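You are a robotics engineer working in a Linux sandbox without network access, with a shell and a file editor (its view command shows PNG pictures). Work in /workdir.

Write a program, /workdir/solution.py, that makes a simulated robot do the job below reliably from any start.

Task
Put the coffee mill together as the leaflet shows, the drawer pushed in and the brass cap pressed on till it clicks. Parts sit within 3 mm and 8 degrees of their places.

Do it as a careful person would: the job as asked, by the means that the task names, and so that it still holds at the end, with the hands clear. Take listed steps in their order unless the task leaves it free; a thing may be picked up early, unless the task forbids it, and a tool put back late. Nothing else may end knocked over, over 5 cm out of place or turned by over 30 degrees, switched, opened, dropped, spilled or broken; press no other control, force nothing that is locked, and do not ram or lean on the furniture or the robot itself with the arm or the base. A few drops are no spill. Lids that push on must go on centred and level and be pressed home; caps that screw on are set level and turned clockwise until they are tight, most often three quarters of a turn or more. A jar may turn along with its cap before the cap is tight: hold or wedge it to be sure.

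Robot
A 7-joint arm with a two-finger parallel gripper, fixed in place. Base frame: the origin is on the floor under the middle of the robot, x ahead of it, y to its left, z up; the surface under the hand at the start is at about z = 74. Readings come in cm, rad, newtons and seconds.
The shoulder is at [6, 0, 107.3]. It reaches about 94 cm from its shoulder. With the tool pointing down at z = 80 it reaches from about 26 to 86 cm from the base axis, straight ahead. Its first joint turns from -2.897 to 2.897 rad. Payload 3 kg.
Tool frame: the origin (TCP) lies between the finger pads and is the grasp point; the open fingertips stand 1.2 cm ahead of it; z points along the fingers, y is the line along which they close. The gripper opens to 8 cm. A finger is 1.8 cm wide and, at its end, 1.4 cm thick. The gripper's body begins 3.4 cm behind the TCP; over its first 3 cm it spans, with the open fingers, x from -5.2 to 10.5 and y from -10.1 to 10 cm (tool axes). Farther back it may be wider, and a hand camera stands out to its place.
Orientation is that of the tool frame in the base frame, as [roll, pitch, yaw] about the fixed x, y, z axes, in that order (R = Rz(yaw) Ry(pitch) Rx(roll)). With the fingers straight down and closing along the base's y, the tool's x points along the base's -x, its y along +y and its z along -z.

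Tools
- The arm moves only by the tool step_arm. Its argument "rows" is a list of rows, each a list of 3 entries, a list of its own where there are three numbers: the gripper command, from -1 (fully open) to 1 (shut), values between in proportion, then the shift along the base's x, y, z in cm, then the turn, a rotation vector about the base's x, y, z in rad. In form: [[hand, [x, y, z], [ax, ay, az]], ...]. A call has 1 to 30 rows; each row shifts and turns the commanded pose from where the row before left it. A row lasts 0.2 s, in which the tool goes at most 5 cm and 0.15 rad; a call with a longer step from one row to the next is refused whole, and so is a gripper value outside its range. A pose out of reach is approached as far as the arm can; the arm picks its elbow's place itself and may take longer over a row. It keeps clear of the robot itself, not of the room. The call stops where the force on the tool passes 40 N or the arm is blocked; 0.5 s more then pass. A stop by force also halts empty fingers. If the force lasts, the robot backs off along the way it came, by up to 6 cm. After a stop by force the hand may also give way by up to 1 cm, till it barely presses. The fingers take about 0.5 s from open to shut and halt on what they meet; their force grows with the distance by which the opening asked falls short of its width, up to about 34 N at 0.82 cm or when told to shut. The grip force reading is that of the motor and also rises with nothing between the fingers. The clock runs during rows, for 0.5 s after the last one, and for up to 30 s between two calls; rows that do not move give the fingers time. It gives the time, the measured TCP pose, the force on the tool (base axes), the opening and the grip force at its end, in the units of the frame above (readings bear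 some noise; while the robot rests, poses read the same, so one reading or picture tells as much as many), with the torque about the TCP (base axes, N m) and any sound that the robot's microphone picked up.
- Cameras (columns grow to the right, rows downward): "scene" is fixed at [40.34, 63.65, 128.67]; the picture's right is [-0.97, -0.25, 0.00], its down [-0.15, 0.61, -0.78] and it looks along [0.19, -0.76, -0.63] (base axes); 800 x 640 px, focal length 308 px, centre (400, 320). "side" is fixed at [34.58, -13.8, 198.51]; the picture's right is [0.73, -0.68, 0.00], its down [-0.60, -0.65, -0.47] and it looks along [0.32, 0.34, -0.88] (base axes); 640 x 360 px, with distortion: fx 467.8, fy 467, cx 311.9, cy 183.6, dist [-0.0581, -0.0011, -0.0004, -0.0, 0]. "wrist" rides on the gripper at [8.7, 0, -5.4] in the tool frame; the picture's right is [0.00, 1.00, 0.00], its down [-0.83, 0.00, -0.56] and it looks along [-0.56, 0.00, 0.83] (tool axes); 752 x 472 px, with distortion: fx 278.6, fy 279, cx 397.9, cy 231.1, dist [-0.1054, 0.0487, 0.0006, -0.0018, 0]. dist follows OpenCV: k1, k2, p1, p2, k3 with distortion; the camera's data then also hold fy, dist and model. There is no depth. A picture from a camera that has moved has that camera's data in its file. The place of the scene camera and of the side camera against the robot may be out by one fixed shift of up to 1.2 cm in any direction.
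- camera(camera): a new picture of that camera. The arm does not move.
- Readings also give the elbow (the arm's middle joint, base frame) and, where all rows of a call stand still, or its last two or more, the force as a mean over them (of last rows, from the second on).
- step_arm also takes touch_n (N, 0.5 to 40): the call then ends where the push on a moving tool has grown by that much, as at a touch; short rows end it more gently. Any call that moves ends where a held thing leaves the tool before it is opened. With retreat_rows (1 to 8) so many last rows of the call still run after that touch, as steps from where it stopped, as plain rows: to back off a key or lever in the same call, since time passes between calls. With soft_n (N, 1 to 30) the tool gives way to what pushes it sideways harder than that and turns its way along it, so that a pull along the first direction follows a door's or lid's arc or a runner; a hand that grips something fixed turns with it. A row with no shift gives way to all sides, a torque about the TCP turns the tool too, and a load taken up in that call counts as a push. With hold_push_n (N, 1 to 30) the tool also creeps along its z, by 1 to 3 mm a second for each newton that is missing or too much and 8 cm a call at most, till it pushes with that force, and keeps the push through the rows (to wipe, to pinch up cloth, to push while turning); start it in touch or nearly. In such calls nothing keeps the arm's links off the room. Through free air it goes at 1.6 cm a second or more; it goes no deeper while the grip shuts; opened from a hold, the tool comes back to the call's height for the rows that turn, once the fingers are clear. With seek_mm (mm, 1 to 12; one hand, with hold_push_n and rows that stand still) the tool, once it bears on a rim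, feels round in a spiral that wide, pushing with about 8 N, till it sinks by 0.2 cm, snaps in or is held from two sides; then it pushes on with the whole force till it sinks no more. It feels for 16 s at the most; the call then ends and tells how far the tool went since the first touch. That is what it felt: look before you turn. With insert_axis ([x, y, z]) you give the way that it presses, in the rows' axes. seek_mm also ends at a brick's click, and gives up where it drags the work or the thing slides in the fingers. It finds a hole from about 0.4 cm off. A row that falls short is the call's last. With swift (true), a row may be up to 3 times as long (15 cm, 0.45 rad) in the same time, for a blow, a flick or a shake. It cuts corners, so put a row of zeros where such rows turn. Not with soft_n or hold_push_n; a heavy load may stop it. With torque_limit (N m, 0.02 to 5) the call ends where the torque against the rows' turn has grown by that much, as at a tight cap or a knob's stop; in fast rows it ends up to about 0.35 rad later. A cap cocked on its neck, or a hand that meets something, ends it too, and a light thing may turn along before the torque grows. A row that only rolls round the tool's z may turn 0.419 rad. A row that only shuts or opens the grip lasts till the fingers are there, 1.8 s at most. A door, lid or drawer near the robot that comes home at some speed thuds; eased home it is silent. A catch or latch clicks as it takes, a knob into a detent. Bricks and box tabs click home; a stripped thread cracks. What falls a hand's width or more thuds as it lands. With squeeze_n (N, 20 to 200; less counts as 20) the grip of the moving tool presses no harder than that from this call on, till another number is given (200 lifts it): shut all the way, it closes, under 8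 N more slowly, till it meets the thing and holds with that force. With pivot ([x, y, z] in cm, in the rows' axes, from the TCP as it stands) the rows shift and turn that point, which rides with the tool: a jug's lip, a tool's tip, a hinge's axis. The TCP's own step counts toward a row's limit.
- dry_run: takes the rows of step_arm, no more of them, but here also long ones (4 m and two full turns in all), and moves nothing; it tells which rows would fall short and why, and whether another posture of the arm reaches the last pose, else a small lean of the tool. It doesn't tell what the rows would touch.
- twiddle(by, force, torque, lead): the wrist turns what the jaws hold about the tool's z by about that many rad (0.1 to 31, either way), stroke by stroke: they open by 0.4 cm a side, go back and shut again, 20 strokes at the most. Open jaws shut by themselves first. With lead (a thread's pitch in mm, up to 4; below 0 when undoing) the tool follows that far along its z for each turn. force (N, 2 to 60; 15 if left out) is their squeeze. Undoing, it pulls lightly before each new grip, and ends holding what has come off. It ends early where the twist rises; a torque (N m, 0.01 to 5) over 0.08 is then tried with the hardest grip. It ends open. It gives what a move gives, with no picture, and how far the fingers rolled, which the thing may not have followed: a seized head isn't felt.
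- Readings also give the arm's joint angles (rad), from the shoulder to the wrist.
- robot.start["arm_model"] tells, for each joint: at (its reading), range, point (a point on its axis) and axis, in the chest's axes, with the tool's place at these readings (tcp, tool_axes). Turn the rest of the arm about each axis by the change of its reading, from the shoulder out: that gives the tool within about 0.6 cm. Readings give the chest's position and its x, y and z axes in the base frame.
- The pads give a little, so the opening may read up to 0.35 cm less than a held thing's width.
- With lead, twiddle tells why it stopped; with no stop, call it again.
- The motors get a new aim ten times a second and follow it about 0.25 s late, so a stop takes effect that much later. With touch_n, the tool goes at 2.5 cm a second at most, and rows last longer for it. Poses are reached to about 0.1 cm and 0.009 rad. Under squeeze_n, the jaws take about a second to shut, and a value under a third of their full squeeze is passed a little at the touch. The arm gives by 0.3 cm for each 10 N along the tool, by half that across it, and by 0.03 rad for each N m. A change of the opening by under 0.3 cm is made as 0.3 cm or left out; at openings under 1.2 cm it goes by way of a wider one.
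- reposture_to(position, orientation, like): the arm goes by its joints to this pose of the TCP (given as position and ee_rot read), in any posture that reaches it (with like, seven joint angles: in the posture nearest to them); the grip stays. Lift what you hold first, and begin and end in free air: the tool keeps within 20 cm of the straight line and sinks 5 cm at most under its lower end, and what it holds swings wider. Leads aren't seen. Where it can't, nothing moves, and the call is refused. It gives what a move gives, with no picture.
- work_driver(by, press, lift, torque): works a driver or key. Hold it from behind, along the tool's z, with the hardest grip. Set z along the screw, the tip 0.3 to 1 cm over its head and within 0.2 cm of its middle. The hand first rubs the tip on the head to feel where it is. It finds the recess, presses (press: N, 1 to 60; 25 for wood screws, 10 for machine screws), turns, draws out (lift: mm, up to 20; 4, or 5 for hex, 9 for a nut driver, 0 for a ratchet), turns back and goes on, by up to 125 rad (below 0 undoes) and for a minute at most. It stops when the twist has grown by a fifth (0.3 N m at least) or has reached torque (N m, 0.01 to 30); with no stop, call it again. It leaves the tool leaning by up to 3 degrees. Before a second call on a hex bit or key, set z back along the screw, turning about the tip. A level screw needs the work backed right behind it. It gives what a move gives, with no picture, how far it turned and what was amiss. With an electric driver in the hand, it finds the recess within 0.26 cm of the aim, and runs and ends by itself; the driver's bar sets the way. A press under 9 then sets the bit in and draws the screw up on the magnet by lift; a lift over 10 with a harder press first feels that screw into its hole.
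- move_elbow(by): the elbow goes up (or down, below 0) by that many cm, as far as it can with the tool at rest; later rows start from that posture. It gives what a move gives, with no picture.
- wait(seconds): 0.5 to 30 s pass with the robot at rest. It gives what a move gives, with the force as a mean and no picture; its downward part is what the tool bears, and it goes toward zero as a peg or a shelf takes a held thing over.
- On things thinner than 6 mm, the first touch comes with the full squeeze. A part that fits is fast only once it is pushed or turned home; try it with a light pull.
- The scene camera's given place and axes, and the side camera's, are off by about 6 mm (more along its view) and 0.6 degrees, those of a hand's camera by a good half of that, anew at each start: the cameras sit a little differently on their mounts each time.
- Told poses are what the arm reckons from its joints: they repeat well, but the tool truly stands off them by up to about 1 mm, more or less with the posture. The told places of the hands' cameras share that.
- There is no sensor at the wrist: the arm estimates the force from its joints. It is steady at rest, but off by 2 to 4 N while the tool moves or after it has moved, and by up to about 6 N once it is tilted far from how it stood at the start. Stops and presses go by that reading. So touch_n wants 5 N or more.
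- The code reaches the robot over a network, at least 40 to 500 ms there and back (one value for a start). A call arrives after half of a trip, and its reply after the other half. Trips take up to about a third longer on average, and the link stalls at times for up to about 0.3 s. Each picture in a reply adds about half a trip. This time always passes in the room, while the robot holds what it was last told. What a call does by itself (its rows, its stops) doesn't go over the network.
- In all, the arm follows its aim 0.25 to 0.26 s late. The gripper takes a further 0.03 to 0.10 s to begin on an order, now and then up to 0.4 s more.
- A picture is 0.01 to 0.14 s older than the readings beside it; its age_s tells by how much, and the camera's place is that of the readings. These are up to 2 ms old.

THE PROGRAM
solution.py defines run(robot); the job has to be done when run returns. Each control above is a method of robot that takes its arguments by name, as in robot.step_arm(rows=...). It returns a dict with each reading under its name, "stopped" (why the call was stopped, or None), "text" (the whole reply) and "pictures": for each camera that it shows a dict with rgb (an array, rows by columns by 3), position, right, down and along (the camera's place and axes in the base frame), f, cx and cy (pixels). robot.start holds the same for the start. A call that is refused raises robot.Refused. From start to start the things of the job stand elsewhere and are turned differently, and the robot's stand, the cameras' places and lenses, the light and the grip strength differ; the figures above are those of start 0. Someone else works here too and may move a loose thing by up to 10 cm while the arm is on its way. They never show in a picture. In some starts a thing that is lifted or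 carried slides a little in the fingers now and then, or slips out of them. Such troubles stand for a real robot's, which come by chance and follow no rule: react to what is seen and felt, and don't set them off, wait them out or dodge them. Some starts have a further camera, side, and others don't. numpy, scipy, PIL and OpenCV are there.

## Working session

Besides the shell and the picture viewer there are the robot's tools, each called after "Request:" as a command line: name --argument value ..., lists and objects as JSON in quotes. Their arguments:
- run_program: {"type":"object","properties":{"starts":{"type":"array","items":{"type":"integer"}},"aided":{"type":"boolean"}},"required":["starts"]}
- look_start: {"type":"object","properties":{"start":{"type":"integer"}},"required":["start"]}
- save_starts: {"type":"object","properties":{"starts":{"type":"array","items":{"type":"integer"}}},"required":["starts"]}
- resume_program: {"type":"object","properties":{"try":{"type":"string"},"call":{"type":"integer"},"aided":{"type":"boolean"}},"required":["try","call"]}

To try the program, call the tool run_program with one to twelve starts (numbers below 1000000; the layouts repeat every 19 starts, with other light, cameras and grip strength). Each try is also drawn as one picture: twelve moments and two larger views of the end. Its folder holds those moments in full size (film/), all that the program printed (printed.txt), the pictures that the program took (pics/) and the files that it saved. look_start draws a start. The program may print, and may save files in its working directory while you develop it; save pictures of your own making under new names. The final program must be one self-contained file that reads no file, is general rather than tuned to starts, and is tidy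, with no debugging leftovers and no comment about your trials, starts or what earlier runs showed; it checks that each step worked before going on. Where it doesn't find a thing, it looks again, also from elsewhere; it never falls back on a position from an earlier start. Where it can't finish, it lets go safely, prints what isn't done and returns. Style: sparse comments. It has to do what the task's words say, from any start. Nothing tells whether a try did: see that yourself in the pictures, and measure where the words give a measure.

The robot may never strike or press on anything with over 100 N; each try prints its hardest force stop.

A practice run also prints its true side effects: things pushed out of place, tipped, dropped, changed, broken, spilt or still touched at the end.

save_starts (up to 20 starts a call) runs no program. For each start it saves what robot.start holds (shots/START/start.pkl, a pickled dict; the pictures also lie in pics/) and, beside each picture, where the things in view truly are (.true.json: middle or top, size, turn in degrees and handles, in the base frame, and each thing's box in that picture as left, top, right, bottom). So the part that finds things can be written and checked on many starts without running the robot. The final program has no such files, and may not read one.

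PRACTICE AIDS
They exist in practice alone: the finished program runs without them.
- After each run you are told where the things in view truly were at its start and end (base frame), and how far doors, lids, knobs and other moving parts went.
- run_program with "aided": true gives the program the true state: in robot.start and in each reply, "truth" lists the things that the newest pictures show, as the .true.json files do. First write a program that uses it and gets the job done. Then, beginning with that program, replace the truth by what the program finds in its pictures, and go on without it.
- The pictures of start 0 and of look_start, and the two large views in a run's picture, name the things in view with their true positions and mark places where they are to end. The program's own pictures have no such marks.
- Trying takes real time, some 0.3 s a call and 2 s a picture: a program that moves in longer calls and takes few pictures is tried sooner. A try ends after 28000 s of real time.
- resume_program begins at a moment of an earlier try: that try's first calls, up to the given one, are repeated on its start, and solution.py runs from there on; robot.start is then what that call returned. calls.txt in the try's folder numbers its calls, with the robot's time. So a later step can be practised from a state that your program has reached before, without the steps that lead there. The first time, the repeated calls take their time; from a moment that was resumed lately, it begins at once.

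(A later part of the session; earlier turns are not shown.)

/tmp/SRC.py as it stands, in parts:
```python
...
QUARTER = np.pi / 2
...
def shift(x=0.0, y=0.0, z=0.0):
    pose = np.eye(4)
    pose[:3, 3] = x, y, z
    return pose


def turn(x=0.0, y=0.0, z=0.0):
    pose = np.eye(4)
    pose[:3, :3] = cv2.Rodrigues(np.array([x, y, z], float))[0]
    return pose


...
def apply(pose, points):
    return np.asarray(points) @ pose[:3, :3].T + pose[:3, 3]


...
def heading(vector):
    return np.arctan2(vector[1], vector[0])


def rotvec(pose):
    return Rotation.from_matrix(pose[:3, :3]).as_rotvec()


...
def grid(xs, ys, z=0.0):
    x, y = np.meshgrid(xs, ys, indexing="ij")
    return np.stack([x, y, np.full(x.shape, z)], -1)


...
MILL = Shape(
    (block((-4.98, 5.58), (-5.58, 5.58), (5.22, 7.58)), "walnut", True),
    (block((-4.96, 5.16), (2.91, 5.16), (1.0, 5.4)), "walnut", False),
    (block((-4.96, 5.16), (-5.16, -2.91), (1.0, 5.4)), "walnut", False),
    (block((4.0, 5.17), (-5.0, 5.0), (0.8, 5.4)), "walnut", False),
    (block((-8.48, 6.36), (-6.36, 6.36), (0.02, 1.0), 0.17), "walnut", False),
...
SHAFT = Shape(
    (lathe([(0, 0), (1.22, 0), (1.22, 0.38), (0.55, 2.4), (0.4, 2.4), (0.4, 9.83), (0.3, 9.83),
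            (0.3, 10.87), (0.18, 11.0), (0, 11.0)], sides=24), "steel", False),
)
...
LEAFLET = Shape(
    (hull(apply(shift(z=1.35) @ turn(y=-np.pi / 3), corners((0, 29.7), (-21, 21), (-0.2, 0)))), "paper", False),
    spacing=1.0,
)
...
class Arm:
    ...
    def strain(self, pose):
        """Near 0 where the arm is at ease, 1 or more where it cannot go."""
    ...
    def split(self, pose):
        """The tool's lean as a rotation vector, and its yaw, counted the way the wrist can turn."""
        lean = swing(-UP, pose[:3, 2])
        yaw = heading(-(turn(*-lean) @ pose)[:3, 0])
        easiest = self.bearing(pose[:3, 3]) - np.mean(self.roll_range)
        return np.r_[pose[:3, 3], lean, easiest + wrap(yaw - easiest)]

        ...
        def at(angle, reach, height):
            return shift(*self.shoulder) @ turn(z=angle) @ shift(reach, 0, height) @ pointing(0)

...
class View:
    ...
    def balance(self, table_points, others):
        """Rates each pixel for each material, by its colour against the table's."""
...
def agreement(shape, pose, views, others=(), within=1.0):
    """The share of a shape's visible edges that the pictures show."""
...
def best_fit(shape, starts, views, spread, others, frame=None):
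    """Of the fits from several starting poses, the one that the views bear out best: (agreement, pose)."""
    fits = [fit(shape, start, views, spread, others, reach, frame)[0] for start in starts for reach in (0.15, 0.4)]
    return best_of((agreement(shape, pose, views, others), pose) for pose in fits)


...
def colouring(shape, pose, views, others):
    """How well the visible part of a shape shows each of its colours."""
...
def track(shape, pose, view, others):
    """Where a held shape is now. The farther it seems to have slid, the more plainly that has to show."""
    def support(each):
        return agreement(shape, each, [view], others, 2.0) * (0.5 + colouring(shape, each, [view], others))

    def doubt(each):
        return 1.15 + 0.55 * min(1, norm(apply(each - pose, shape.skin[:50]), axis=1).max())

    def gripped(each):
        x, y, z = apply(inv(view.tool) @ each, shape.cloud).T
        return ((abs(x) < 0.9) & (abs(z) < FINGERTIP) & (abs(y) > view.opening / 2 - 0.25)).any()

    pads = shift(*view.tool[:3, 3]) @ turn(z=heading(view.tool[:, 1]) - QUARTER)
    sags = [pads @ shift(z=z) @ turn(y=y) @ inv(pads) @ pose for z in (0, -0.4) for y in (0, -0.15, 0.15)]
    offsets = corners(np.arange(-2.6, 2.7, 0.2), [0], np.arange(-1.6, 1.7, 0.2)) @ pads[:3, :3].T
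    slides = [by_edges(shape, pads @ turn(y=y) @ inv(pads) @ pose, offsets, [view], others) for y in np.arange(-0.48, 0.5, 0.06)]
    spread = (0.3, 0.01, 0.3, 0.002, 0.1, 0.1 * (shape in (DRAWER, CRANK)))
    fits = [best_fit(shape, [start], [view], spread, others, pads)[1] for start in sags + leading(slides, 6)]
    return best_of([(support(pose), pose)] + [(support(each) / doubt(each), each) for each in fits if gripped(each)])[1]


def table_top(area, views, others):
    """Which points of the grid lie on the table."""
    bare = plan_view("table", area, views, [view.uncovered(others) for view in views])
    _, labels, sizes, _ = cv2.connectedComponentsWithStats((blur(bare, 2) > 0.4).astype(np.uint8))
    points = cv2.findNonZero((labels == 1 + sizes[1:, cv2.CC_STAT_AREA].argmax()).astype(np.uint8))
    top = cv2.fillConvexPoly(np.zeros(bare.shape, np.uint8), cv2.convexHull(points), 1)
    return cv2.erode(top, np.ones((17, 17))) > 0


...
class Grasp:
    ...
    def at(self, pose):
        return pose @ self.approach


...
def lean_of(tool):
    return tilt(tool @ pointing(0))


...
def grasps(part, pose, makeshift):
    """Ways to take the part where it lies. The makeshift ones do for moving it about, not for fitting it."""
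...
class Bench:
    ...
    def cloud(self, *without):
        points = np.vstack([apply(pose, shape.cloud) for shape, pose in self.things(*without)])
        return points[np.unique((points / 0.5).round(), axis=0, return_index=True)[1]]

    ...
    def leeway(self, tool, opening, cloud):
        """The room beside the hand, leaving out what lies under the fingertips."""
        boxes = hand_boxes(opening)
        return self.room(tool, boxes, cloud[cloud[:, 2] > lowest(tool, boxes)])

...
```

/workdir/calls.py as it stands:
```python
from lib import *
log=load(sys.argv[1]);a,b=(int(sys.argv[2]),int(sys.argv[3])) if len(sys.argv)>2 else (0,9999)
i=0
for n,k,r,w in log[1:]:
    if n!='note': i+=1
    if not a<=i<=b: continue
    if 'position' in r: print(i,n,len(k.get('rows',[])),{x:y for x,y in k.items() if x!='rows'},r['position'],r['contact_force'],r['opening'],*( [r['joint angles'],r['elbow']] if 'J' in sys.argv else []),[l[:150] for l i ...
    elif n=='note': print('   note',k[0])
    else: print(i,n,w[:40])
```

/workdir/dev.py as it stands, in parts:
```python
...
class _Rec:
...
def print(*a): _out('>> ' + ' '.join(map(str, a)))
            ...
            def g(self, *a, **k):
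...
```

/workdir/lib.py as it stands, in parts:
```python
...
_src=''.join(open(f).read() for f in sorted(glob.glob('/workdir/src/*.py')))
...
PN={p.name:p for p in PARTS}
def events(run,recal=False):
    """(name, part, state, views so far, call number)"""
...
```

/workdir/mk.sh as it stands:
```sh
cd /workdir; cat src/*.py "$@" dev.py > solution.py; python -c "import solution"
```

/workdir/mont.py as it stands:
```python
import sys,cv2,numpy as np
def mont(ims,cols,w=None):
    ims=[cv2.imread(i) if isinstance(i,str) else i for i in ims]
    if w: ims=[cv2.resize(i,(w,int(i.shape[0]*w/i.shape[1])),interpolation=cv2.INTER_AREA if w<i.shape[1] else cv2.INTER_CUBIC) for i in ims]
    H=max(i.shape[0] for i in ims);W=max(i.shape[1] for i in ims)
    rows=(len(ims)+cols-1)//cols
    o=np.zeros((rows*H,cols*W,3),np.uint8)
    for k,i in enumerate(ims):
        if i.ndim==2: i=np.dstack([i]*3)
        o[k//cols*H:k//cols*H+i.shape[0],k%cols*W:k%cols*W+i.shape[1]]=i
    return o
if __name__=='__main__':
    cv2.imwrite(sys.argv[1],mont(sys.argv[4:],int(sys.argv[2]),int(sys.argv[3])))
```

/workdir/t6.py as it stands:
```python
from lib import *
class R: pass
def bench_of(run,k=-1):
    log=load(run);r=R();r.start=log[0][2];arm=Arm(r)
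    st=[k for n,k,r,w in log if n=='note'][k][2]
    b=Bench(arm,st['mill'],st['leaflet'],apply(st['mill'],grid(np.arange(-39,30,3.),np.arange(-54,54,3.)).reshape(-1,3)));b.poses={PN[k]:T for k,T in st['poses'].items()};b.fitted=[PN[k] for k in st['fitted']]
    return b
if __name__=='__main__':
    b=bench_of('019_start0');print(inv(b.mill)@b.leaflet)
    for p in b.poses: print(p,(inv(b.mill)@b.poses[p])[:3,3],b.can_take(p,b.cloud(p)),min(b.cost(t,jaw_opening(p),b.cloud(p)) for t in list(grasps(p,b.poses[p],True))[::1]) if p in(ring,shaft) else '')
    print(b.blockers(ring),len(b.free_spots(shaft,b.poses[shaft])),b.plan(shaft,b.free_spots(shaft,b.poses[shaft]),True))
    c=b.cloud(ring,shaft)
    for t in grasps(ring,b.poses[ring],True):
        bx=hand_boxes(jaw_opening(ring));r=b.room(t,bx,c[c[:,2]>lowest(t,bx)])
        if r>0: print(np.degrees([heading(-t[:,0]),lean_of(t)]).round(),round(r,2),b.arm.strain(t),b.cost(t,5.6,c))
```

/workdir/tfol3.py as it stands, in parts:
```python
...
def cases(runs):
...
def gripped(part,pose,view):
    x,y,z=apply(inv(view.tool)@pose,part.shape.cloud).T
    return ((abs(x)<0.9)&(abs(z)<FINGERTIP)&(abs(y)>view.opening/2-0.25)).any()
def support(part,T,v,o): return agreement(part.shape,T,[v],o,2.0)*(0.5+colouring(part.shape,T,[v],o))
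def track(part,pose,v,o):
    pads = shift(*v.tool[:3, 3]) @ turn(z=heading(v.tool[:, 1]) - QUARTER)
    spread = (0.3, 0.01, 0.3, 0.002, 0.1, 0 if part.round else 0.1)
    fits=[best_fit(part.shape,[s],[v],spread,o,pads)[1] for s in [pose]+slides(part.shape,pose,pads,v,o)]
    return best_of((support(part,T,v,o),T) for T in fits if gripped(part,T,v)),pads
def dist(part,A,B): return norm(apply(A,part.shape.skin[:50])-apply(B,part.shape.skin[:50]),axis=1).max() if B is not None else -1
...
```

```bash
cd /workdir && sh mk.sh && ls v/finds | grep 027 | tr '\n' ' '; (python tfind.py 027_start7 > /tmp/a.txt &  python tfind.py 027_start11 > /tmp/b.txt; wait); cat /tmp/a.txt /tmp/b.txt
```

```text
023_start17_0279.pkl 023_start4_0270.pkl 026_start14_0273.pkl 026_start1_0276.pkl 027_start11_0127.pkl 027_start11_0139.pkl 027_start11_0180.pkl 027_start11_0191.pkl 027_start11_0216.pkl 027_start11_0227.pkl 027_start11_0236.pkl 027_start11_0247.pkl 027_start11_0272.pkl 027_start11_0283.pkl 027_start13_0124.pkl 027_start13_0135.pkl 027_start13_0175.pkl 027_start13_0186.pkl 027_start13_0212.pkl 027_start13_0224.pkl 027_start13_0324.pkl 027_start13_0335.pkl 027_start13_0384.pkl 027_start13_0395.pkl 027_start13_0447.pkl 027_start13_0459.pkl 027_start13_0512.pkl 027_start13_0523.pkl 027_start16_0032.pkl 027_start16_0043.pkl 027_start16_0160.pkl 027_start16_0171.pkl 027_start16_0188.pkl 027_start16_0199.pkl 027_start16_0239.pkl 027_start16_0250.pkl 027_start16_0331.pkl 027_start16_0342.pkl 027_start16_0423.pkl 027_start16_0434.pkl 027_start2_0125.pkl 027_start2_0137.pkl 027_start2_0162.pkl 027_start2_0173.pkl 027_start2_0274.pkl 027_start2_0285.pkl 027_start2_0298.pkl 027_start2_0309.pkl 027_start2_0387.pkl 027_start2_0398.pkl 027_start2_0451.pkl 027_start2_0462.pkl 027_start5_0097.pkl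 027_start5_0108.pkl 027_start5_0161.pkl 027_start5_0172.pkl 027_start5_0192.pkl 027_start5_0203.pkl 027_start5_0233.pkl 027_start5_0244.pkl 027_start5_0322.pkl 027_start5_0333.pkl 027_start5_0413.pkl 027_start5_0425.pkl 027_start5_0447.pkl 027_start5_0458.pkl 027_start5_0512.pkl 027_start5_0523.pkl 027_start7_0032.pkl 027_start7_0043.pkl 027_start7_0146.pkl 027_start7_0158.pkl 027_start7_0188.pkl 027_start7_0199.pkl 027_start7_0218.pkl 027_start7_0229.pkl 027_start7_0260.pkl 027_start7_0271.pkl 027_start7_0310.pkl 027_start7_0321.pkl 027_start7_0348.pkl 027_start7_0359.pkl 027_start7_0368.pkl 027_start7_0379.pkl 027_start7_0405.pkl 027_start7_0416.pkl 027_start7_0032 cap 3 3 true z0.9 t0 | rest 0.33 0.19 0.22  0.0/  0 | fallen 0.35  0.0/  0 agr 0.84 2+7s
027_start7_0043 cap 3 3 true z0.9 t0 | rest 0.41 0.25 0.22  0.0/  0 | fallen 0.43  0.0/  0 agr 0.91 2+7s
027_start7_0146 burr s 3 3 true z0.8 t95 | rest 0.13 0.42  0.0/ 94 | fallen 0.42  0.0/ 95 agr 0.77 3+12s
027_start7_0158 burr s 3 3 true z0.8 t95 | rest 0.14 0.36  0.0/ 94 | fallen 0.36  0.3/ 91 agr 0.54 3+11s
027_start7_0188 burr s 3 3 true z5.5 t0 | rest 0.46 0.03  0.1/  0 | fallen 0.46  0.1/  0 agr 0.84 2+8s
027_start7_0199 burr s 3 3 true z5.5 t0 | rest 0.42 0.10  0.1/  0 | fallen 0.41  0.1/  0 agr 0.79 2+11s
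027_start7_0218 burr s 3 3 true z0.8 t95 | rest 0.16 0.40  0.1/ 94 | fallen 0.40  0.1/ 96 agr 0.66 2+12s
027_start7_0229 burr s 3 3 true z0.8 t95 | rest 0.09 0.39  0.1/ 94 | fallen 0.35  0.1/ 95 agr 0.62 3+11s
027_start7_0260 burr s 3 3 true z0.8 t95 | rest 0.10 0.33  0.2/ 94 | fallen 0.36  0.3/ 94 agr 0.53 2+11s
027_start7_0271 burr s 3 3 true z0.8 t95 | rest 0.07 0.29  0.1/ 94 | fallen 0.30  0.1/ 93 agr 0.52 3+10s
027_start7_0310 burr s 3 3 true z0.8 t95 | rest 0.14 0.32  0.3/ 94 | fallen 0.42  0.3/ 90 agr 0.65 2+13s
027_start7_0321 burr s 3 3 true z0.8 t95 | rest 0.11 0.27  0.3/ 94 | fallen 0.24  0.4/102 agr 0.42 3+10s
027_start7_0348 burr s 7 7 true z0.8 t95 | rest 0.16 0.32  0.1/ 94 | fallen 0.39  0.1/ 96 agr 0.62 5+23s
027_start7_0359 burr s 3 3 true z0.8 t95 | rest 0.12 0.23  0.9/ 94 | fallen 0.29  0.2/ 92 agr 0.51 3+10s
027_start7_0368 burr s 3 3 true z0.8 t95 | rest 0.10 0.33  0.5/ 94 | fallen 0.39  0.8/ 94 agr 0.58 2+13s
027_start7_0379 burr s 3 3 true z0.8 t95 | rest 0.11 0.20  0.9/ 94 | fallen 0.26  0.9/ 92 agr 0.40 3+11s
027_start7_0405 burr s 7 7 true z0.8 t95 | rest 0.18 0.32  0.0/ 94 | fallen 0.39  0.1/ 95 agr 0.63 5+23s
027_start7_0416 burr s 3 3 true z0.8 t95 | rest 0.10 0.21  0.9/ 94 | fallen 0.28  0.4/105 agr 0.48 3+10s
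027_start11_0127 burr s 3 3 true z0.8 t95 | rest 0.16 0.49  0.3/ 94 | fallen 0.58  0.5/ 91 agr 0.67 3+13s
027_start11_0139 burr s 3 3 true z0.8 t95 | rest 0.11 0.49  0.0/ 94 | fallen 0.50  0.1/ 93 agr 0.66 3+10s
027_start11_0180 burr s 3 3 true z1.5 t87 | rest 0.15 0.16  1.4/ 94 | fallen 0.38  0.1/ 86 agr 0.66 3+14s
027_start11_0191 burr s 3 3 true z1.5 t87 | rest 0.08 0.17 31.6/ 94 | fallen 0.33  0.2/ 85 agr 0.64 2+13s
027_start11_0216 burr s 7 7 true z1.5 t87 | rest 0.20 0.25  0.9/ 94 | fallen 0.42  0.1/ 85 agr 0.71 5+23s
027_start11_0227 burr s 3 3 true z1.5 t87 | rest 0.13 0.15 31.8/ 94 | fallen 0.33  0.3/ 84 agr 0.61 3+13s
027_start11_0236 burr s 3 3 true z1.5 t87 | rest 0.15 0.22  0.8/ 94 | fallen 0.41  0.1/ 84 agr 0.67 3+13s
027_start11_0247 burr s 3 3 true z1.5 t87 | rest 0.09 0.12 33.5/ 94 | fallen 0.29  0.3/ 89 agr 0.57 3+13s
027_start11_0272 burr s 7 7 true z1.5 t87 | rest 0.14 0.25  1.0/ 94 | fallen 0.40  0.1/ 86 agr 0.72 5+22s
027_start11_0283 burr s 3 3 true z1.5 t87 | rest 0.12 0.15 31.8/ 94 | fallen 0.32  0.2/ 83 agr 0.59 3+12s
```

```bash
cd /workdir && cat vcrop.py lib.py && python vcrop.py 027_start7_0379 027_start11_0191
```

```text
from tfind import *
rows=[]
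for fs in sys.argv[1:]:
  ims=[]
  for f in fs.split(','):
    sc,part,V,tr=case(glob.glob(f'v/finds/{f}*')[0]);c=np.array([tr[-1]['centre']])
    for v in V[:3]:
        p=v.project(c)[0];r=1.15*part.shape.radius*280/norm(v.eye-c[0])
        im=cv2.getRectSubPix((255*(np.clip(v.image,0,255)/255)**.55).astype(np.uint8)[...,::-1].copy(),(int(2*r),int(2*r)),tuple(map(float,p)))
        ims.append(cv2.resize(im,(230,230),interpolation=cv2.INTER_CUBIC))
  rows.append(np.hstack(ims))
cv2.imwrite('v/a.png',np.vstack(rows))
import glob,pickle,sys,os
_src=''.join(open(f).read() for f in sorted(glob.glob('/workdir/src/*.py')))
exec(compile(_src,'SRC','exec'))
open('/tmp/SRC.py','w').write(_src)
from mont import mont
def note(*a): pass
np.set_printoptions(precision=3,suppress=True,linewidth=170)
def load(run):
    log=pickle.load(open(f'/workdir/runs/{run}/log.pkl','rb'))
    for n,k,r,w in log:
        for p in r.get('pictures',{}).values(): p['rgb']=cv2.imdecode(p['rgb'],1)
    return log
def views_of(log,mount=np.eye(4)):
    out=[];last=None
    for n,k,r,w in log:
        if 'position' in r: last=r
        if 'wrist' in r.get('pictures',{}):
            T=shift(*last['position']);T[:3,:3]=Rotation.from_euler('xyz',last['ee_rot']).as_matrix()
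            C=camera_pose(r['pictures']['wrist'])
            if not out: tt=inv(C)@T
            v=View(r['pictures']['wrist'],mount,C@tt,last['opening']);v.truth=r.get('truth');v.opening=last['opening'];v.where=w;out.append(v)
    return out
SH={'mill drawer':DRAWER,'ring burr':RING,'burr shaft':SHAFT,'brass hopper':HOPPER,'copper cover':COVER,'black collar':COLLAR,'crank':CRANK,'brass cap':CAP}
def truepose(t):
    c=t['centre'];z=t['foot_top_z'][0];y=np.radians(t['yaw'])
    if t['name']=='mill drawer': return shift(c[0],c[1],z)@turn(z=y+QUARTER)@shift(-3.2)
    if t['name']=='crank': return shift(c[0],c[1],z)@turn(z=y)@shift(-3.42)
    return shift(c[0],c[1],z)@turn(z=y)
def alltruth(log):
    d={}
    for n,k,r,w in log:
        for t in r.get('truth',[]) or []:
            if t['name'] in SH: d.setdefault(t['name'],t)
    return d
def draw(v,items,S=1,img=None,col=(0,255,0)):
    if img is None: img=cv2.resize(np.clip(v.image,0,255).astype(np.uint8)[...,::-1],None,fx=S,fy=S,interpolation=cv2.INTER_CUBIC)
    for sh,T in items:
        p,_=v.outline(sh,T,[],spacing=2.5/S)
        if len(p):
            for q in v.project(apply(T,p)): cv2.circle(img,(int((q[0]+.5)*S),int((q[1]+.5)*S)),0 if S==1 else 1,col,-1)
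    return img
def survey(s):
    log=load(f'{"008" if s<10 else "009" if s<18 else "016"}_start{s}')
    _,M,mount=[k for n,k,r,w in log if n=='note'][0]
    return log,M,mount,views_of(log,mount)[1:],alltruth(log)
import json
def shot(s):
    d={}
    for f in glob.glob(f'/workdir/shots/{s}/**/*.true.json',recursive=True):
        j=json.load(open(f))
        for t in (j if isinstance(j,list) else j.get('things',j)): d[t['name']]=t
    return pickle.load(open(f'/workdir/shots/{s}/start.pkl','rb')),d

PN={p.name:p for p in PARTS}
def events(run,recal=False):
    """(name, part, state, views so far, call number)"""
    log=load(run);st=[k for n,k,r,w in log if n=='note'];mount=st[0][2]['mount']
    if recal:
        Mx,c=fit(MILL,st[0][2]['mill'],views_of(log,mount)[2:11],(1,1,.02,0,0,.1,.4,.4,.4,.01,.01,.01),reach=.2);mount=mount@c;print(run,c[:3,3],rotvec(c),Mx[:3,3],np.degrees(heading(Mx[:,0])).round(2))
    V=views_of(log,mount);out=[];nv=0;i=-1
    for n,k,r,w in log:
        if n=='note': out.append((k[0],k[1],k[2],V[:nv],i))
        else:
            i+=1
            if 'wrist' in r.get('pictures',{}): V[nv].n=i;nv+=1
    return out
def crop(v,items,S=4,pad=14,around=None,cols=((0,255,0),(0,0,255),(255,0,255))):
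    sh,T=around or items[0];px=v.project(apply(T,sh.points));a=np.maximum(px.min(0)-pad,0).astype(int)*S;b=np.minimum(px.max(0)+pad,v.size).astype(int)*S
    img=cv2.resize((255*(np.clip(v.image,0,255)/255)**.7).astype(np.uint8)[...,::-1],None,fx=S,fy=S,interpolation=cv2.INTER_CUBIC)
    for it,c in zip(items,cols):
        p,_=v.outline(*it,[],spacing=2.5)
        for q in v.project(apply(it[1],p)): cv2.circle(img,(int((q[0]+.5)*S),int((q[1]+.5)*S)),1,c,-1)
    return img[a[1]:b[1],a[0]:b[0]]
def row(ims,h):
    return np.hstack([cv2.resize(i,(max(1,int(i.shape[1]*h/i.shape[0])),h),interpolation=cv2.INTER_AREA) for i in ims])
```

View /workdir/v/a.png

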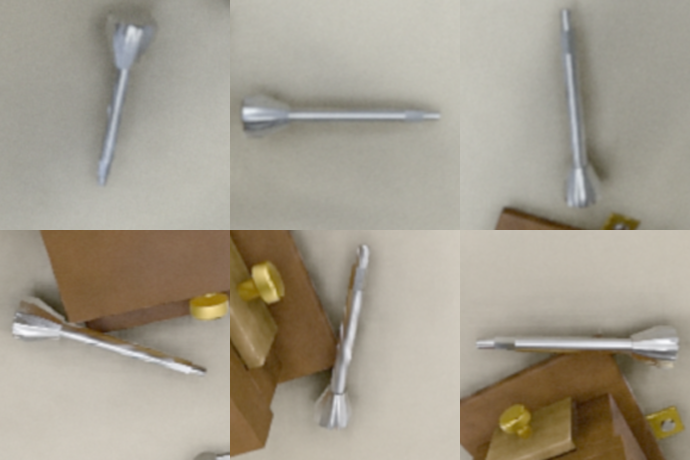

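```bash
cd /workdir && python summ.py 027_start7; cat tr.sh; sh tr.sh 027_start7 158 300 | grep -v "on_mill\|on_table\|fallen" | cut -c1-230
```

```text
027_start7 FIND(cap 4.0,-25.2,0.9/0)@22 | (cover) | drawer SLID1.21@76 i6:-0.31 r.46 | ring i5:-0.02 r.53 | shaft FIND(burr shaft 2.6,14.1,0.8/95)@137 | (shaft) SLID4.03@172 | shaft FIND(burr shaft -3.2,17.6,5.5/0)@179 FIND(burr shaft 3.6,12.0,0.8/95)@209 | (shaft) | shaft FIND(burr shaft -3.9,15.7,0.8/95)@251 MISS@271 | (shaft) | shaft FIND(burr shaft False)@301 FIND(burr shaft False)@359 assemble!Failed('the burr shaft was not found')@416
# tr.sh RUN a b
awk -v a=$2 -v b=$3 '{ if (match($0,/^#[0-9]+-[0-9]+/)) { split(substr($0,2,RLENGTH-1),x,"-"); n=x[2] } if (n>=a && n<=b) print substr($0,1,170) }' /workdir/runs/$1/trace.txt
#137-158 find(burr shaft (56.55 -6.14 92.05)) -> True at 2.6,14.1,0.8/95
#158-158 next_move(burr shaft) -> (burr shaft [-1.03 -0.00 7.79|180.0 52.7 180.0] w0.78 o2.4 r0.0 [58.52 4.03 74.00|0.0 0.0 60.0] False)
#162-162 locate(burr shaft (V)) -> (0.57 [59.21 -2.26 75.25|-180.0 85.3 -153.6])
#164-164 locate(burr shaft (V V) 0.10) -> (0.60 [59.20 -2.23 75.28|-180.0 85.3 -153.3])
#158-168 pick(burr shaft [-1.03 -0.00 7.79|180.0 52.7 180.0] w0.78 o2.4 r0.0) -> True held [5.59 -0.06 5.44|179.5 -53.1 -180.0]
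#171-172 follow(burr shaft) -> V held [2.51 -0.01 7.96|179.8 -24.1 179.9] moved 4.03
#168-176 put_down(burr shaft [58.52 4.03 74.00|0.0 0.0 60.0]) -> None
#176-176 next_move(burr shaft) -> (burr shaft [-0.00 0.00 7.87|-180.0 0.0 -180.0] w0.80 o2.4 r0.0 [61.51 -13.97 80.10|0.0 0.0 -0.0] True)
#179-179 locate(burr shaft (V)) -> (0.53 [58.41 3.64 74.00|0.0 0.0 60.0])
#179-199 find(burr shaft (58.52 4.03 79.50)) -> True at -3.2,17.6,5.5/0
#203-203 locate(burr shaft (V V) 0.10) -> (0.58 [58.44 3.64 73.97|0.0 0.0 7.2])
#176-207 pick(burr shaft [-0.00 0.00 7.87|-180.0 0.0 -180.0] w0.80 o2.4 r0.0) -> True held [-0.03 0.01 7.86|-179.9 0.1 180.0]
>> The burr shaft slipped out of the fingers.
#209-229 find(burr shaft (59.44 -2.29 84.86)) -> True at 3.6,12.0,0.8/95
#229-229 next_move(burr shaft) -> (burr shaft [-1.14 -0.00 9.11|-180.0 63.4 -180.0] w0.79 o3.0 r2.8 [58.52 4.03 74.00|0.0 0.0 60.0] False)
#233-233 locate(burr shaft (V)) -> (0.67 [60.53 1.00 75.25|180.0 85.3 146.7])
#235-235 locate(burr shaft (V V) 0.10) -> (0.55 [60.52 0.99 75.25|180.0 85.3 147.0])
#229-239 pick(burr shaft [-1.14 -0.00 9.11|-180.0 63.4 -180.0] w0.79 o3.0 r2.8) -> True held [7.60 0.04 5.05|-179.6 -63.7 179.8]
#242-243 follow(burr shaft) -> V held [7.60 0.04 5.05|-179.6 -63.7 179.8] moved 0.00
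#239-247 put_down(burr shaft [58.52 4.03 74.00|0.0 0.0 60.0]) -> None
#247-247 next_move(burr shaft) -> (burr shaft [-0.00 0.00 7.87|-180.0 0.0 -180.0] w0.80 o2.4 r0.0 [61.51 -13.97 80.10|0.0 0.0 -0.0] True)
#251-251 locate(burr shaft (V)) -> (0.28 [57.88 4.13 74.00|0.0 0.0 60.0])
#251-271 find(burr shaft (58.52 4.03 79.50)) -> True at -3.9,15.7,0.8/95
#247-271 pick(burr shaft [-0.00 0.00 7.87|-180.0 0.0 -180.0] w0.80 o2.4 r0.0) -> False held [7.60 0.04 5.05|-179.6 -63.7 179.8]
#271-271 next_move(burr shaft) -> (burr shaft [-0.74 -0.00 6.34|-180.0 -86.7 -0.0] w0.79 o2.4 r-0.7 [55.52 4.03 74.00|0.0 0.0 -120.0] False)
#275-275 locate(burr shaft (V)) -> (0.77 [60.14 6.58 75.25|-180.0 85.3 61.9])
#277-277 locate(burr shaft (V V) 0.10) -> (0.63 [60.12 6.56 75.26|180.0 85.3 62.0])
#271-281 pick(burr shaft [-0.74 -0.00 6.34|-180.0 -86.7 -0.0] w0.79 o2.4 r-0.7) -> True held [-6.39 -0.00 1.03|-178.2 -87.0 -1.8]
#284-285 follow(burr shaft) -> V held [-6.39 -0.00 1.03|-178.2 -87.0 -1.8] moved 0.00
#281-289 put_down(burr shaft [55.52 4.03 74.00|0.0 0.0 -120.0]) -> None
#289-289 next_move(burr shaft) -> (burr shaft [0.00 0.00 7.87|-180.0 0.0 180.0] w0.80 o2.4 r0.0 [61.51 -13.97 80.10|0.0 0.0 -0.0] True)
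#293-293 locate(burr shaft (V)) -> (0.76 [55.52 3.98 74.00|0.0 0.0 -120.0])
#295-295 locate(burr shaft (V V) 0.10) -> (0.68 [55.53 4.01 74.02|0.0 0.0 -120.0])
#289-299 pick(burr shaft [0.00 0.00 7.87|-180.0 0.0 180.0] w0.80 o2.4 r0.0) -> True held [0.03 -0.01 7.87|179.9 0.0 -179.9]
>> The burr shaft slipped out of the fingers.
```

```bash
cd /workdir && python calls.py 027_start7 166 178 | cut -c1-220;python calls.py 027_start7 238 252 | cut -c1-220; cat pv.py
```

```text
166 step_arm 1 {} [66.21, 1.37, 75.69] [1.5, -0.8, -1.5] 2.4 [] move<settle<pick<g<handle<install<assemb
167 step_arm 1 {} [66.17, 1.26, 75.65] [0.7, -1.0, -1.9] 2.4 [] move<settle<pick<g<handle<install<assemb
168 step_arm 6 {} [66.17, 1.26, 75.64] [0.8, -1.1, -1.9] 0.82 ['mean force: [0.77, -1.08, -1.9]'] shut<pick<g<handle<install<assemble<g
   note pick
169 step_arm 10 {} [62.38, 2.17, 83.59] [1.6, -0.8, -1.2] 0.82 [] move<travel<go<carry<_carry<put_down<g<h
170 step_arm 9 {} [58.06, 3.2, 85.33] [-1.2, -1.6, -1.4] 0.82 [] move<travel<go<carry<_carry<put_down<g<h
171 step_arm 5 {'touch_n': 10} [58.01, 3.17, 83.24] [-2.0, -2.4, -2.1] 0.82 [] move<go<carry<_carry<put_down<g<handle<i
172 camera picture<look<follow<g<put_down<g<handle<
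   note follow
173 step_arm 5 {} [58.02, 3.17, 82.89] [-0.7, -1.9, -1.1] 0.82 [] move<put_down<g<handle<install<assemble<
174 step_arm 8 {'touch_n': 6.0} [58.08, 3.07, 82.54] [-0.1, -2.0, 1.1] 0.82 ["stopped in row 6: the force on the tool changed by as much as was asked; the commanded pose now lies on the row's line, as far along as the to
175 step_arm 2 {} [58.08, 3.16, 82.57] [0.8, -1.0, 0.9] 2.21 ['mean force: [0.57, -1.21, 0.9]'] rest<open<release<put_down<g<handle<inst
176 step_arm 4 {} [58.04, 3.14, 86.51] [-1.2, -0.9, -0.9] 2.21 [] move<release<put_down<g<handle<install<a
   note put_down
177 step_arm 12 {} [58.55, 4.04, 89.91] [1.1, -1.5, -0.6] 2.21 [] move<travel<go<pick<g<handle<install<ass
178 step_arm 2 {} [58.54, 4.04, 89.91] [1.1, -1.6, -0.4] 2.52 ['mean force: [1.14, -1.56, -0.42]'] rest<open<pick<g<handle<install<assemble
238 step_arm 1 {} [68.16, -3.92, 75.67] [1.4, 0.2, 0.4] 3.06 [] move<settle<pick<g<handle<install<assemb
239 step_arm 7 {} [68.15, -3.96, 75.67] [0.3, -0.6, 1.3] 0.71 ['mean force: [0.87, -0.44, 1.52]'] shut<pick<g<handle<install<assemble<g
   note pick
240 step_arm 10 {} [63.02, -0.48, 85.64] [0.3, 0.1, 0.0] 0.65 [] move<travel<go<carry<_carry<put_down<g<h
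241 step_arm 9 {} [57.98, 3.05, 86.55] [-0.9, -1.3, -2.6] 0.65 [] move<travel<go<carry<_carry<put_down<g<h
242 step_arm 4 {'touch_n': 10} [57.93, 3.07, 84.56] [-0.3, -0.9, -1.5] 0.65 [] move<go<carry<_carry<put_down<g<handle<i
243 camera picture<look<follow<g<put_down<g<handle<
   note follow
244 step_arm 2 {} [57.97, 2.96, 83.65] [-1.2, -1.8, -0.8] 0.65 [] move<put_down<g<handle<install<assemble<
245 step_arm 8 {'touch_n': 6.0} [57.99, 3.05, 82.81] [-0.5, -2.6, -0.6] 0.65 [] move<put_down<g<handle<install<assemble<
246 step_arm 2 {} [57.94, 3.07, 82.8] [-1.0, -2.3, -1.4] 2.04 ['mean force: [-0.83, -2.41, -1.12]'] rest<open<release<put_down<g<handle<inst
247 step_arm 4 {} [57.88, 3.07, 86.8] [-2.3, -1.1, 0.4] 2.04 [] move<release<put_down<g<handle<install<a
   note put_down
248 step_arm 8 {} [58.27, 3.59, 89.04] [-1.8, -0.7, 0.4] 2.04 [] move<travel<go<pick<g<handle<install<ass
249 step_arm 7 {} [58.5, 3.99, 89.81] [0.7, -0.8, -0.1] 2.04 [] move<travel<go<pick<g<handle<install<ass
250 step_arm 2 {} [58.51, 4.0, 89.82] [0.2, -0.4, -0.4] 2.45 ['mean force: [0.27, -0.56, -0.25]'] rest<open<pick<g<handle<install<assemble
251 camera picture<look<pick<g<handle<install<assem
   note locate
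252 step_arm 10 {} [58.5, 3.93, 93.93] [-0.2, -1.7, -1.0] 2.45 [] move<travel<go<look_from<find<g<check_lo
"""pv.py RUN call... : pictures at those calls with the map drawn"""
from lib import *
run=sys.argv[1];ev=events(run);V=ev[-1][3];ims=[]
for c in map(int,sys.argv[2:]):
    v=min(V,key=lambda v:abs(v.n-c));n,p,st,_,i=next((e for e in ev if e[4]>=v.n),ev[-1])
    items=[(MILL,st['mill'])]+[(PN[k].shape,T) for k,T in st['poses'].items()]
    im=draw(v,items)
    if n=='follow': im=draw(v,[(PN[p].shape,v.tool@st['held'])],img=im,col=(0,0,255))
    cv2.putText(im,str(v.n),(5,25),0,.8,(255,0,0),2);ims.append(im)
if len(ims)%2: ims.append(ims[0]*0)
cv2.imwrite('v/a.png',np.vstack([np.hstack(ims[i:i+2]) for i in range(0,len(ims),2)]))
```

```bash
cd /workdir && python pv.py 027_start7 172 243
```

```text
(no output)
```

View /workdir/v/a.png

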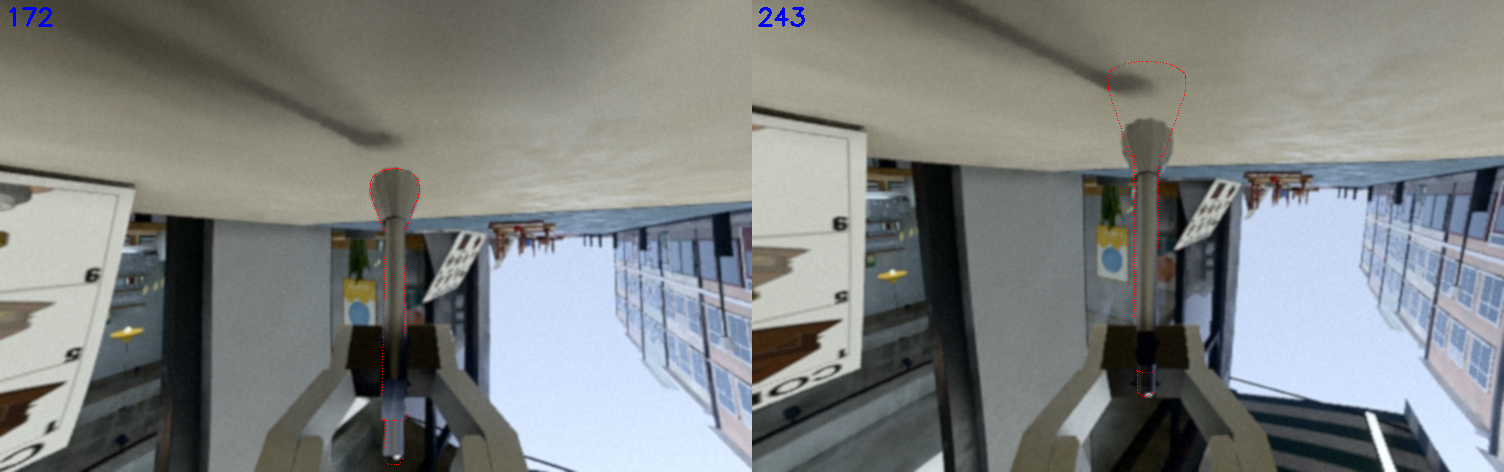

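```bash
cd /workdir && cat tfol5.py; cat > t15.py <<'E'
from lib import *
ev=events('027_start7')
for c in (172,243,285):
    k=next(j for j,e in enumerate(ev) if e[0]=='follow' and e[4]==c);n,p,st,V,i=ev[k];v=V[-1]
    h0=next(e[2]['held'] for e in ev[k-1::-1] if e[0] in('pick','follow'))
    others=[(MILL,st['mill']),(LEAFLET,st['leaflet'])]+[(PN[k].shape,T) for k,T in st['poses'].items()]
    v.balance(apply(st['mill'], grid(np.arange(-28, 15, 1.5), np.arange(-44, 44, 1.5)).reshape(-1, 3)),others)
    pose=v.tool@h0;shape=SHAFT
    pads = shift(*v.tool[:3, 3]) @ turn(z=heading(v.tool[:, 1]) - QUARTER)
    print(c,agreement(shape,pose,[v],others,2.),colouring(shape,pose,[v],others))
    for y in np.arange(-1,1.01,.125):
        T=best_fit(shape,[pads@turn(y=y)@inv(pads)@pose],[v],(.3,.01,.3,.002,.1,0),others,pads)[1]
        print('  %.2f -> %.2f  %.2f %.2f'%(y,rotvec(inv(pads)@T@inv(pose)@pads)[1],agreement(shape,T,[v],others,2.),colouring(shape,T,[v],others)),(inv(pads)@T@inv(pose)@pads)[:3,3].round(2))
E
python t15.py
```

```text
from lib import *
import time
import tfol3
for run,i,part,v,h0,h1,o in tfol3.cases(sys.argv[1:]):
    t=time.time();pose=v.tool@h0;T=track(part.shape,pose,v,o);d=tfol3.dist(part,pose,T)
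    if d>0: print(run,i,part,v.where.split('<')[1],'%.2f (old %.2f) %.1fs'%(d,tfol3.dist(part,pose,v.tool@h1),time.time()-t),flush=True)
172 0.4613003095975232 0.34061761624809606
  -1.00 -> -1.06  0.45 0.42 [ 0.15  0.   -0.31]
  -0.88 -> -0.87  0.47 0.37 [ 0.13  0.   -0.12]
  -0.75 -> -0.85  0.47 0.40 [ 0.41  0.01 -0.18]
  -0.62 -> -0.46  0.55 0.40 [-0.36  0.01  0.22]
  -0.50 -> -0.52  0.83 0.43 [-0.06  0.03 -0.52]
  -0.38 -> -0.52  0.84 0.40 [ 0.14  0.03 -0.58]
  -0.25 -> -0.09  0.59 0.36 [0.3  0.01 0.47]
  -0.12 -> -0.02  0.56 0.36 [0.04 0.01 0.44]
  0.00 -> 0.04  0.54 0.37 [-0.11  0.    0.39]
  0.12 -> 0.19  0.52 0.36 [-0.47 -0.    0.62]
  0.25 -> 0.23  0.55 0.30 [-0.75 -0.    0.24]
  0.38 -> 0.27  0.51 0.27 [-0.66 -0.01  0.22]
  0.50 -> 0.50  0.41 0.14 [-0.04 -0.01 -0.04]
  0.62 -> 0.61  0.37 0.15 [-0.05 -0.02  0.02]
  0.75 -> 0.74  0.36 0.21 [ 0.09 -0.02 -0.06]
  0.88 -> 0.90  0.41 0.28 [-0.02 -0.03 -0.06]
  1.00 -> 1.01  0.48 0.29 [0.03 0.01 0.02]
243 0.5136986301369864 0.23355718146909307
  -1.00 -> -1.04  0.46 0.27 [ 0.18  0.01 -0.12]
  -0.88 -> -0.91  0.43 0.24 [ 0.06  0.01 -0.05]
  -0.75 -> -0.80  0.51 0.29 [ 0.22  0.   -0.2 ]
  -0.62 -> -0.53  0.54 0.28 [-0.17  0.01  0.  ]
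  -0.50 -> -0.46  0.61 0.27 [ 0.06  0.01 -0.13]
  -0.38 -> -0.48  0.81 0.26 [-0.01  0.01 -0.49]
  -0.25 -> -0.15  0.56 0.22 [ 0.24 -0.01  0.37]
  -0.12 -> -0.05  0.61 0.26 [ 0.57 -0.01  0.34]
  0.00 -> 0.03  0.52 0.28 [ 0.35 -0.01  0.24]
  0.12 -> 0.10  0.52 0.21 [ 0.24 -0.02  0.03]
  0.25 -> 0.24  0.47 0.22 [ 0.01 -0.03  0.06]
  0.38 -> 0.36  0.50 0.22 [-0.35 -0.04  0.06]
  0.50 -> 0.32  0.44 0.22 [ 0.3  -0.03  0.4 ]
  0.62 -> 0.47  0.51 0.19 [ 0.05 -0.04  0.38]
  0.75 -> 0.81  0.46 0.28 [ 0.79 -0.02 -0.17]
  0.88 -> 0.89  0.43 0.29 [ 0.11  0.01 -0.06]
  1.00 -> 0.99  0.18 0.24 [-0.04  0.    0.03]
285 0.68 0.4237737366702483
  -1.00 -> -0.95  0.58 0.60 [0.29 0.   0.07]
  -0.88 -> -0.98  0.56 0.61 [0.39 0.   0.19]
  -0.75 -> -0.78  0.52 0.62 [ 0.33  0.   -0.21]
  -0.62 -> -0.62  0.54 0.46 [-0.03  0.01  0.38]
  -0.50 -> -0.53  0.52 0.43 [-0.1   0.    0.19]
  -0.38 -> -0.32  0.47 0.40 [ 0.02 -0.01  0.08]
  -0.25 -> -0.24  0.54 0.38 [-0.02 -0.01 -0.11]
  -0.12 -> -0.08  0.71 0.43 [ 0.09  0.01 -0.13]
  0.00 -> -0.01  0.70 0.42 [ 0.    0.02 -0.02]
  0.12 -> 0.15  0.65 0.53 [-0.61  0.02 -0.39]
  0.25 -> 0.22  0.55 0.49 [-0.09  0.01 -0.19]
  0.38 -> 0.26  0.46 0.55 [ 0.18  0.01 -0.27]
  0.50 -> 0.45  0.46 0.45 [0.49 0.03 0.38]
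  0.62 -> 0.60  0.52 0.52 [0.09 0.   0.11]
  0.75 -> 0.75  0.43 0.60 [-0.47  0.02 -0.88]
  0.88 -> 0.94  0.46 0.50 [ 0.36 -0.01 -0.26]
  1.00 -> 1.02  0.51 0.52 [-0.21 -0.   -0.57]
```

```bash
cd /workdir && cat tfol3.py | head -30; cat > tfol6.py <<'E'
from lib import *
import time,tfol3,inspect
src=_src[_src.index('def track('):_src.index('def table_top')].replace('np.arange(-0.48, 0.5, 0.06)','np.arange(-0.72, 0.75, 0.06)')
src=src[:src.rindex('    return best_of')]+"    s0=support(pose)\n    return s0,[(support(e)/s0,norm(apply(e - pose, shape.skin[:50]), axis=1).max(),agreement(shape,e,[view],others,2.),e) for e in fits if gripped(e)]\n"
exec(src)
for run,i,part,v,h0,h1,o in tfol3.cases(sys.argv[1:]):
    pose=v.tool@h0;s0,R=track(part.shape,pose,v,o)
    if R:
        r,d,a,e=max(R,key=lambda x:x[0])
        if r>1.2: print(run,i,part,v.where.split('<')[4][:8],'s0 %.2f ratio %.2f d %.2f agr %.2f (old %.2f)'%(s0,r,d,a,tfol3.dist(part,pose,v.tool@h1)),flush=True)
E
(python tfol6.py 025 024 > /tmp/f1.txt 2>&1 &) ; (python tfol6.py 026 027 023 > /tmp/f2.txt 2>&1 &) ; sleep 5; cat /tmp/f1.txt
```

```text
from lib import *
import time
def cases(runs):
    for run in runs:
        ev=events(run);held=None
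        for n,p,st,V,i in ev:
            if n=='follow':
                v=V[-1];M=st['mill'];o=[(MILL,M),(LEAFLET,st['leaflet'])]+[(PN[k].shape,T) for k,T in st['poses'].items()]
                v.balance(apply(M, grid(np.arange(-28, 15, 1.5), np.arange(-44, 44, 1.5)).reshape(-1, 3)),o)
                yield run,i,PN[p],v,held,st['held'],o
            if n in('pick','follow'): held=st['held']
def gripped(part,pose,view):
    x,y,z=apply(inv(view.tool)@pose,part.shape.cloud).T
    return ((abs(x)<0.9)&(abs(z)<FINGERTIP)&(abs(y)>view.opening/2-0.25)).any()
def support(part,T,v,o): return agreement(part.shape,T,[v],o,2.0)*(0.5+colouring(part.shape,T,[v],o))
def track(part,pose,v,o):
    pads = shift(*v.tool[:3, 3]) @ turn(z=heading(v.tool[:, 1]) - QUARTER)
    spread = (0.3, 0.01, 0.3, 0.002, 0.1, 0 if part.round else 0.1)
    fits=[best_fit(part.shape,[s],[v],spread,o,pads)[1] for s in [pose]+slides(part.shape,pose,pads,v,o)]
    return best_of((support(part,T,v,o),T) for T in fits if gripped(part,T,v)),pads
def dist(part,A,B): return norm(apply(A,part.shape.skin[:50])-apply(B,part.shape.skin[:50]),axis=1).max() if B is not None else -1
if __name__=='__main__':
    rng=np.random.default_rng(1);rows=[];cnt={}
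    for run,i,part,v,h0,h1,o in cases(sys.argv[2:]):
        cnt[run,part]=cnt.get((run,part),0)+1
        if cnt[run,part]>3: continue
        t=time.time();pose=v.tool@h0;(a,T),pads=track(part,pose,v,o);b=support(part,pose,v,o);t=time.time()-t
        true=T if a>1.25*b else pose
        P=pads@shift(rng.uniform(-.5,.5),0,rng.uniform(-.3,.8))@turn(y=rng.uniform(-.2,.2))@inv(pads)@true
        (a2,T2),_=track(part,P,v,o)
Traceback (most recent call last):
  File "/workdir/tfol6.py", line 3, in <module>
    src=_src[_src.index('def track('):_src.index('def table_top')].replace('np.arange(-0.48, 0.5, 0.06)','np.arange(-0.72, 0.75, 0.06)')
        ^^^^
NameError: name '_src' is not defined
```

```bash
cd /workdir && python vcrop.py 027_start16_0423,027_start16_0434; cat > t16.py <<'E'
from t6 import *
b=bench_of('027_start16');P=b.poses[crank];print(inv(b.mill)@P, b.mill)
print([(p.name,(inv(b.mill)@T)[:3,3].round(1)) for p,T in b.poses.items()])
G=list(grasps(crank,P,True));print(len(G))
c=b.cloud(crank)
R=sorted([(b.leeway(g.at(P),g.opening,c),b.arm.strain(g.at(P)),g.tool[:3,3].round(1),np.degrees([heading(-(inv(b.mill)@g.at(P))[:,0]),lean_of(g.at(P))]).round(),g.width,g.opening) for g in G],key=lambda x:-x[0])
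for r in R[:8]: print(r)
E
python t16.py
```

```text
[[  0.936  -0.126  -0.327  -8.099]
 [  0.347   0.205   0.915 -13.793]
 [ -0.048  -0.971   0.236   1.019]
 [  0.      0.      0.      1.   ]] [[ 0.708 -0.706  0.    56.96 ]
 [ 0.706  0.708  0.    37.073]
 [ 0.     0.     1.    73.986]
 [ 0.     0.     0.     1.   ]]
[('cap', array([-14.9,   9.1,   0. ])), ('drawer', array([-5.1, -0.1,  1. ])), ('ring burr', array([ 0. , -0.1,  6.1])), ('burr shaft', array([0. , 0. , 6.1])), ('hopper', array([ 0. , -0.1,  7.5])), ('cover', array([ 0.1, -0. , 11.6])), ('collar', array([-0. ,  0. , 13.7])), ('crank', array([ -8.1, -13.8,   1. ]))]
556
(np.float64(4.031841773685473), 0.0, array([-0.5, -0.3,  0.5]), array([35.,  8.]), np.float64(1.0420015070016575), np.float64(3.340199456916487))
(np.float64(3.7938244564866244), 0.0, array([-0. , -0.3,  0.5]), array([35.,  8.]), np.float64(1.0420015070016575), np.float64(3.453173586648332))
(np.float64(3.768683511684196), np.float64(1.488009648627218), array([-0.5, -0.4,  0.5]), array([-160.,   16.]), np.float64(1.0420012776249976), np.float64(3.2515735655692684))
(np.float64(3.7344006505847887), np.float64(1.1600701026552636), array([-0.5, -0.5,  0.5]), array([-160.,   23.]), np.float64(1.0420012776249976), np.float64(3.2767970358923866))
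(np.float64(3.6792849403713683), np.float64(0.6131702587843423), array([-0.5, -0.5,  0.5]), array([-145.,   23.]), np.float64(1.0420013268774801), np.float64(3.2821111963891445))
(np.float64(3.594672216556892), 0.0, array([-0.5, -0.3,  0.5]), array([20.,  8.]), np.float64(1.0420014510631272), np.float64(3.238895162713858))
(np.float64(3.5612848811244975), np.float64(0.6302992904963075), array([-0. , -0.5,  0.5]), array([-145.,   23.]), np.float64(1.0420014256449113), np.float64(3.5183945532832563))
(np.float64(3.543564835619596), np.float64(1.5042212751728035), array([-0. , -0.4,  0.5]), array([-160.,   16.]), np.float64(1.0420013727262702), np.float64(3.2903045010534866))
```

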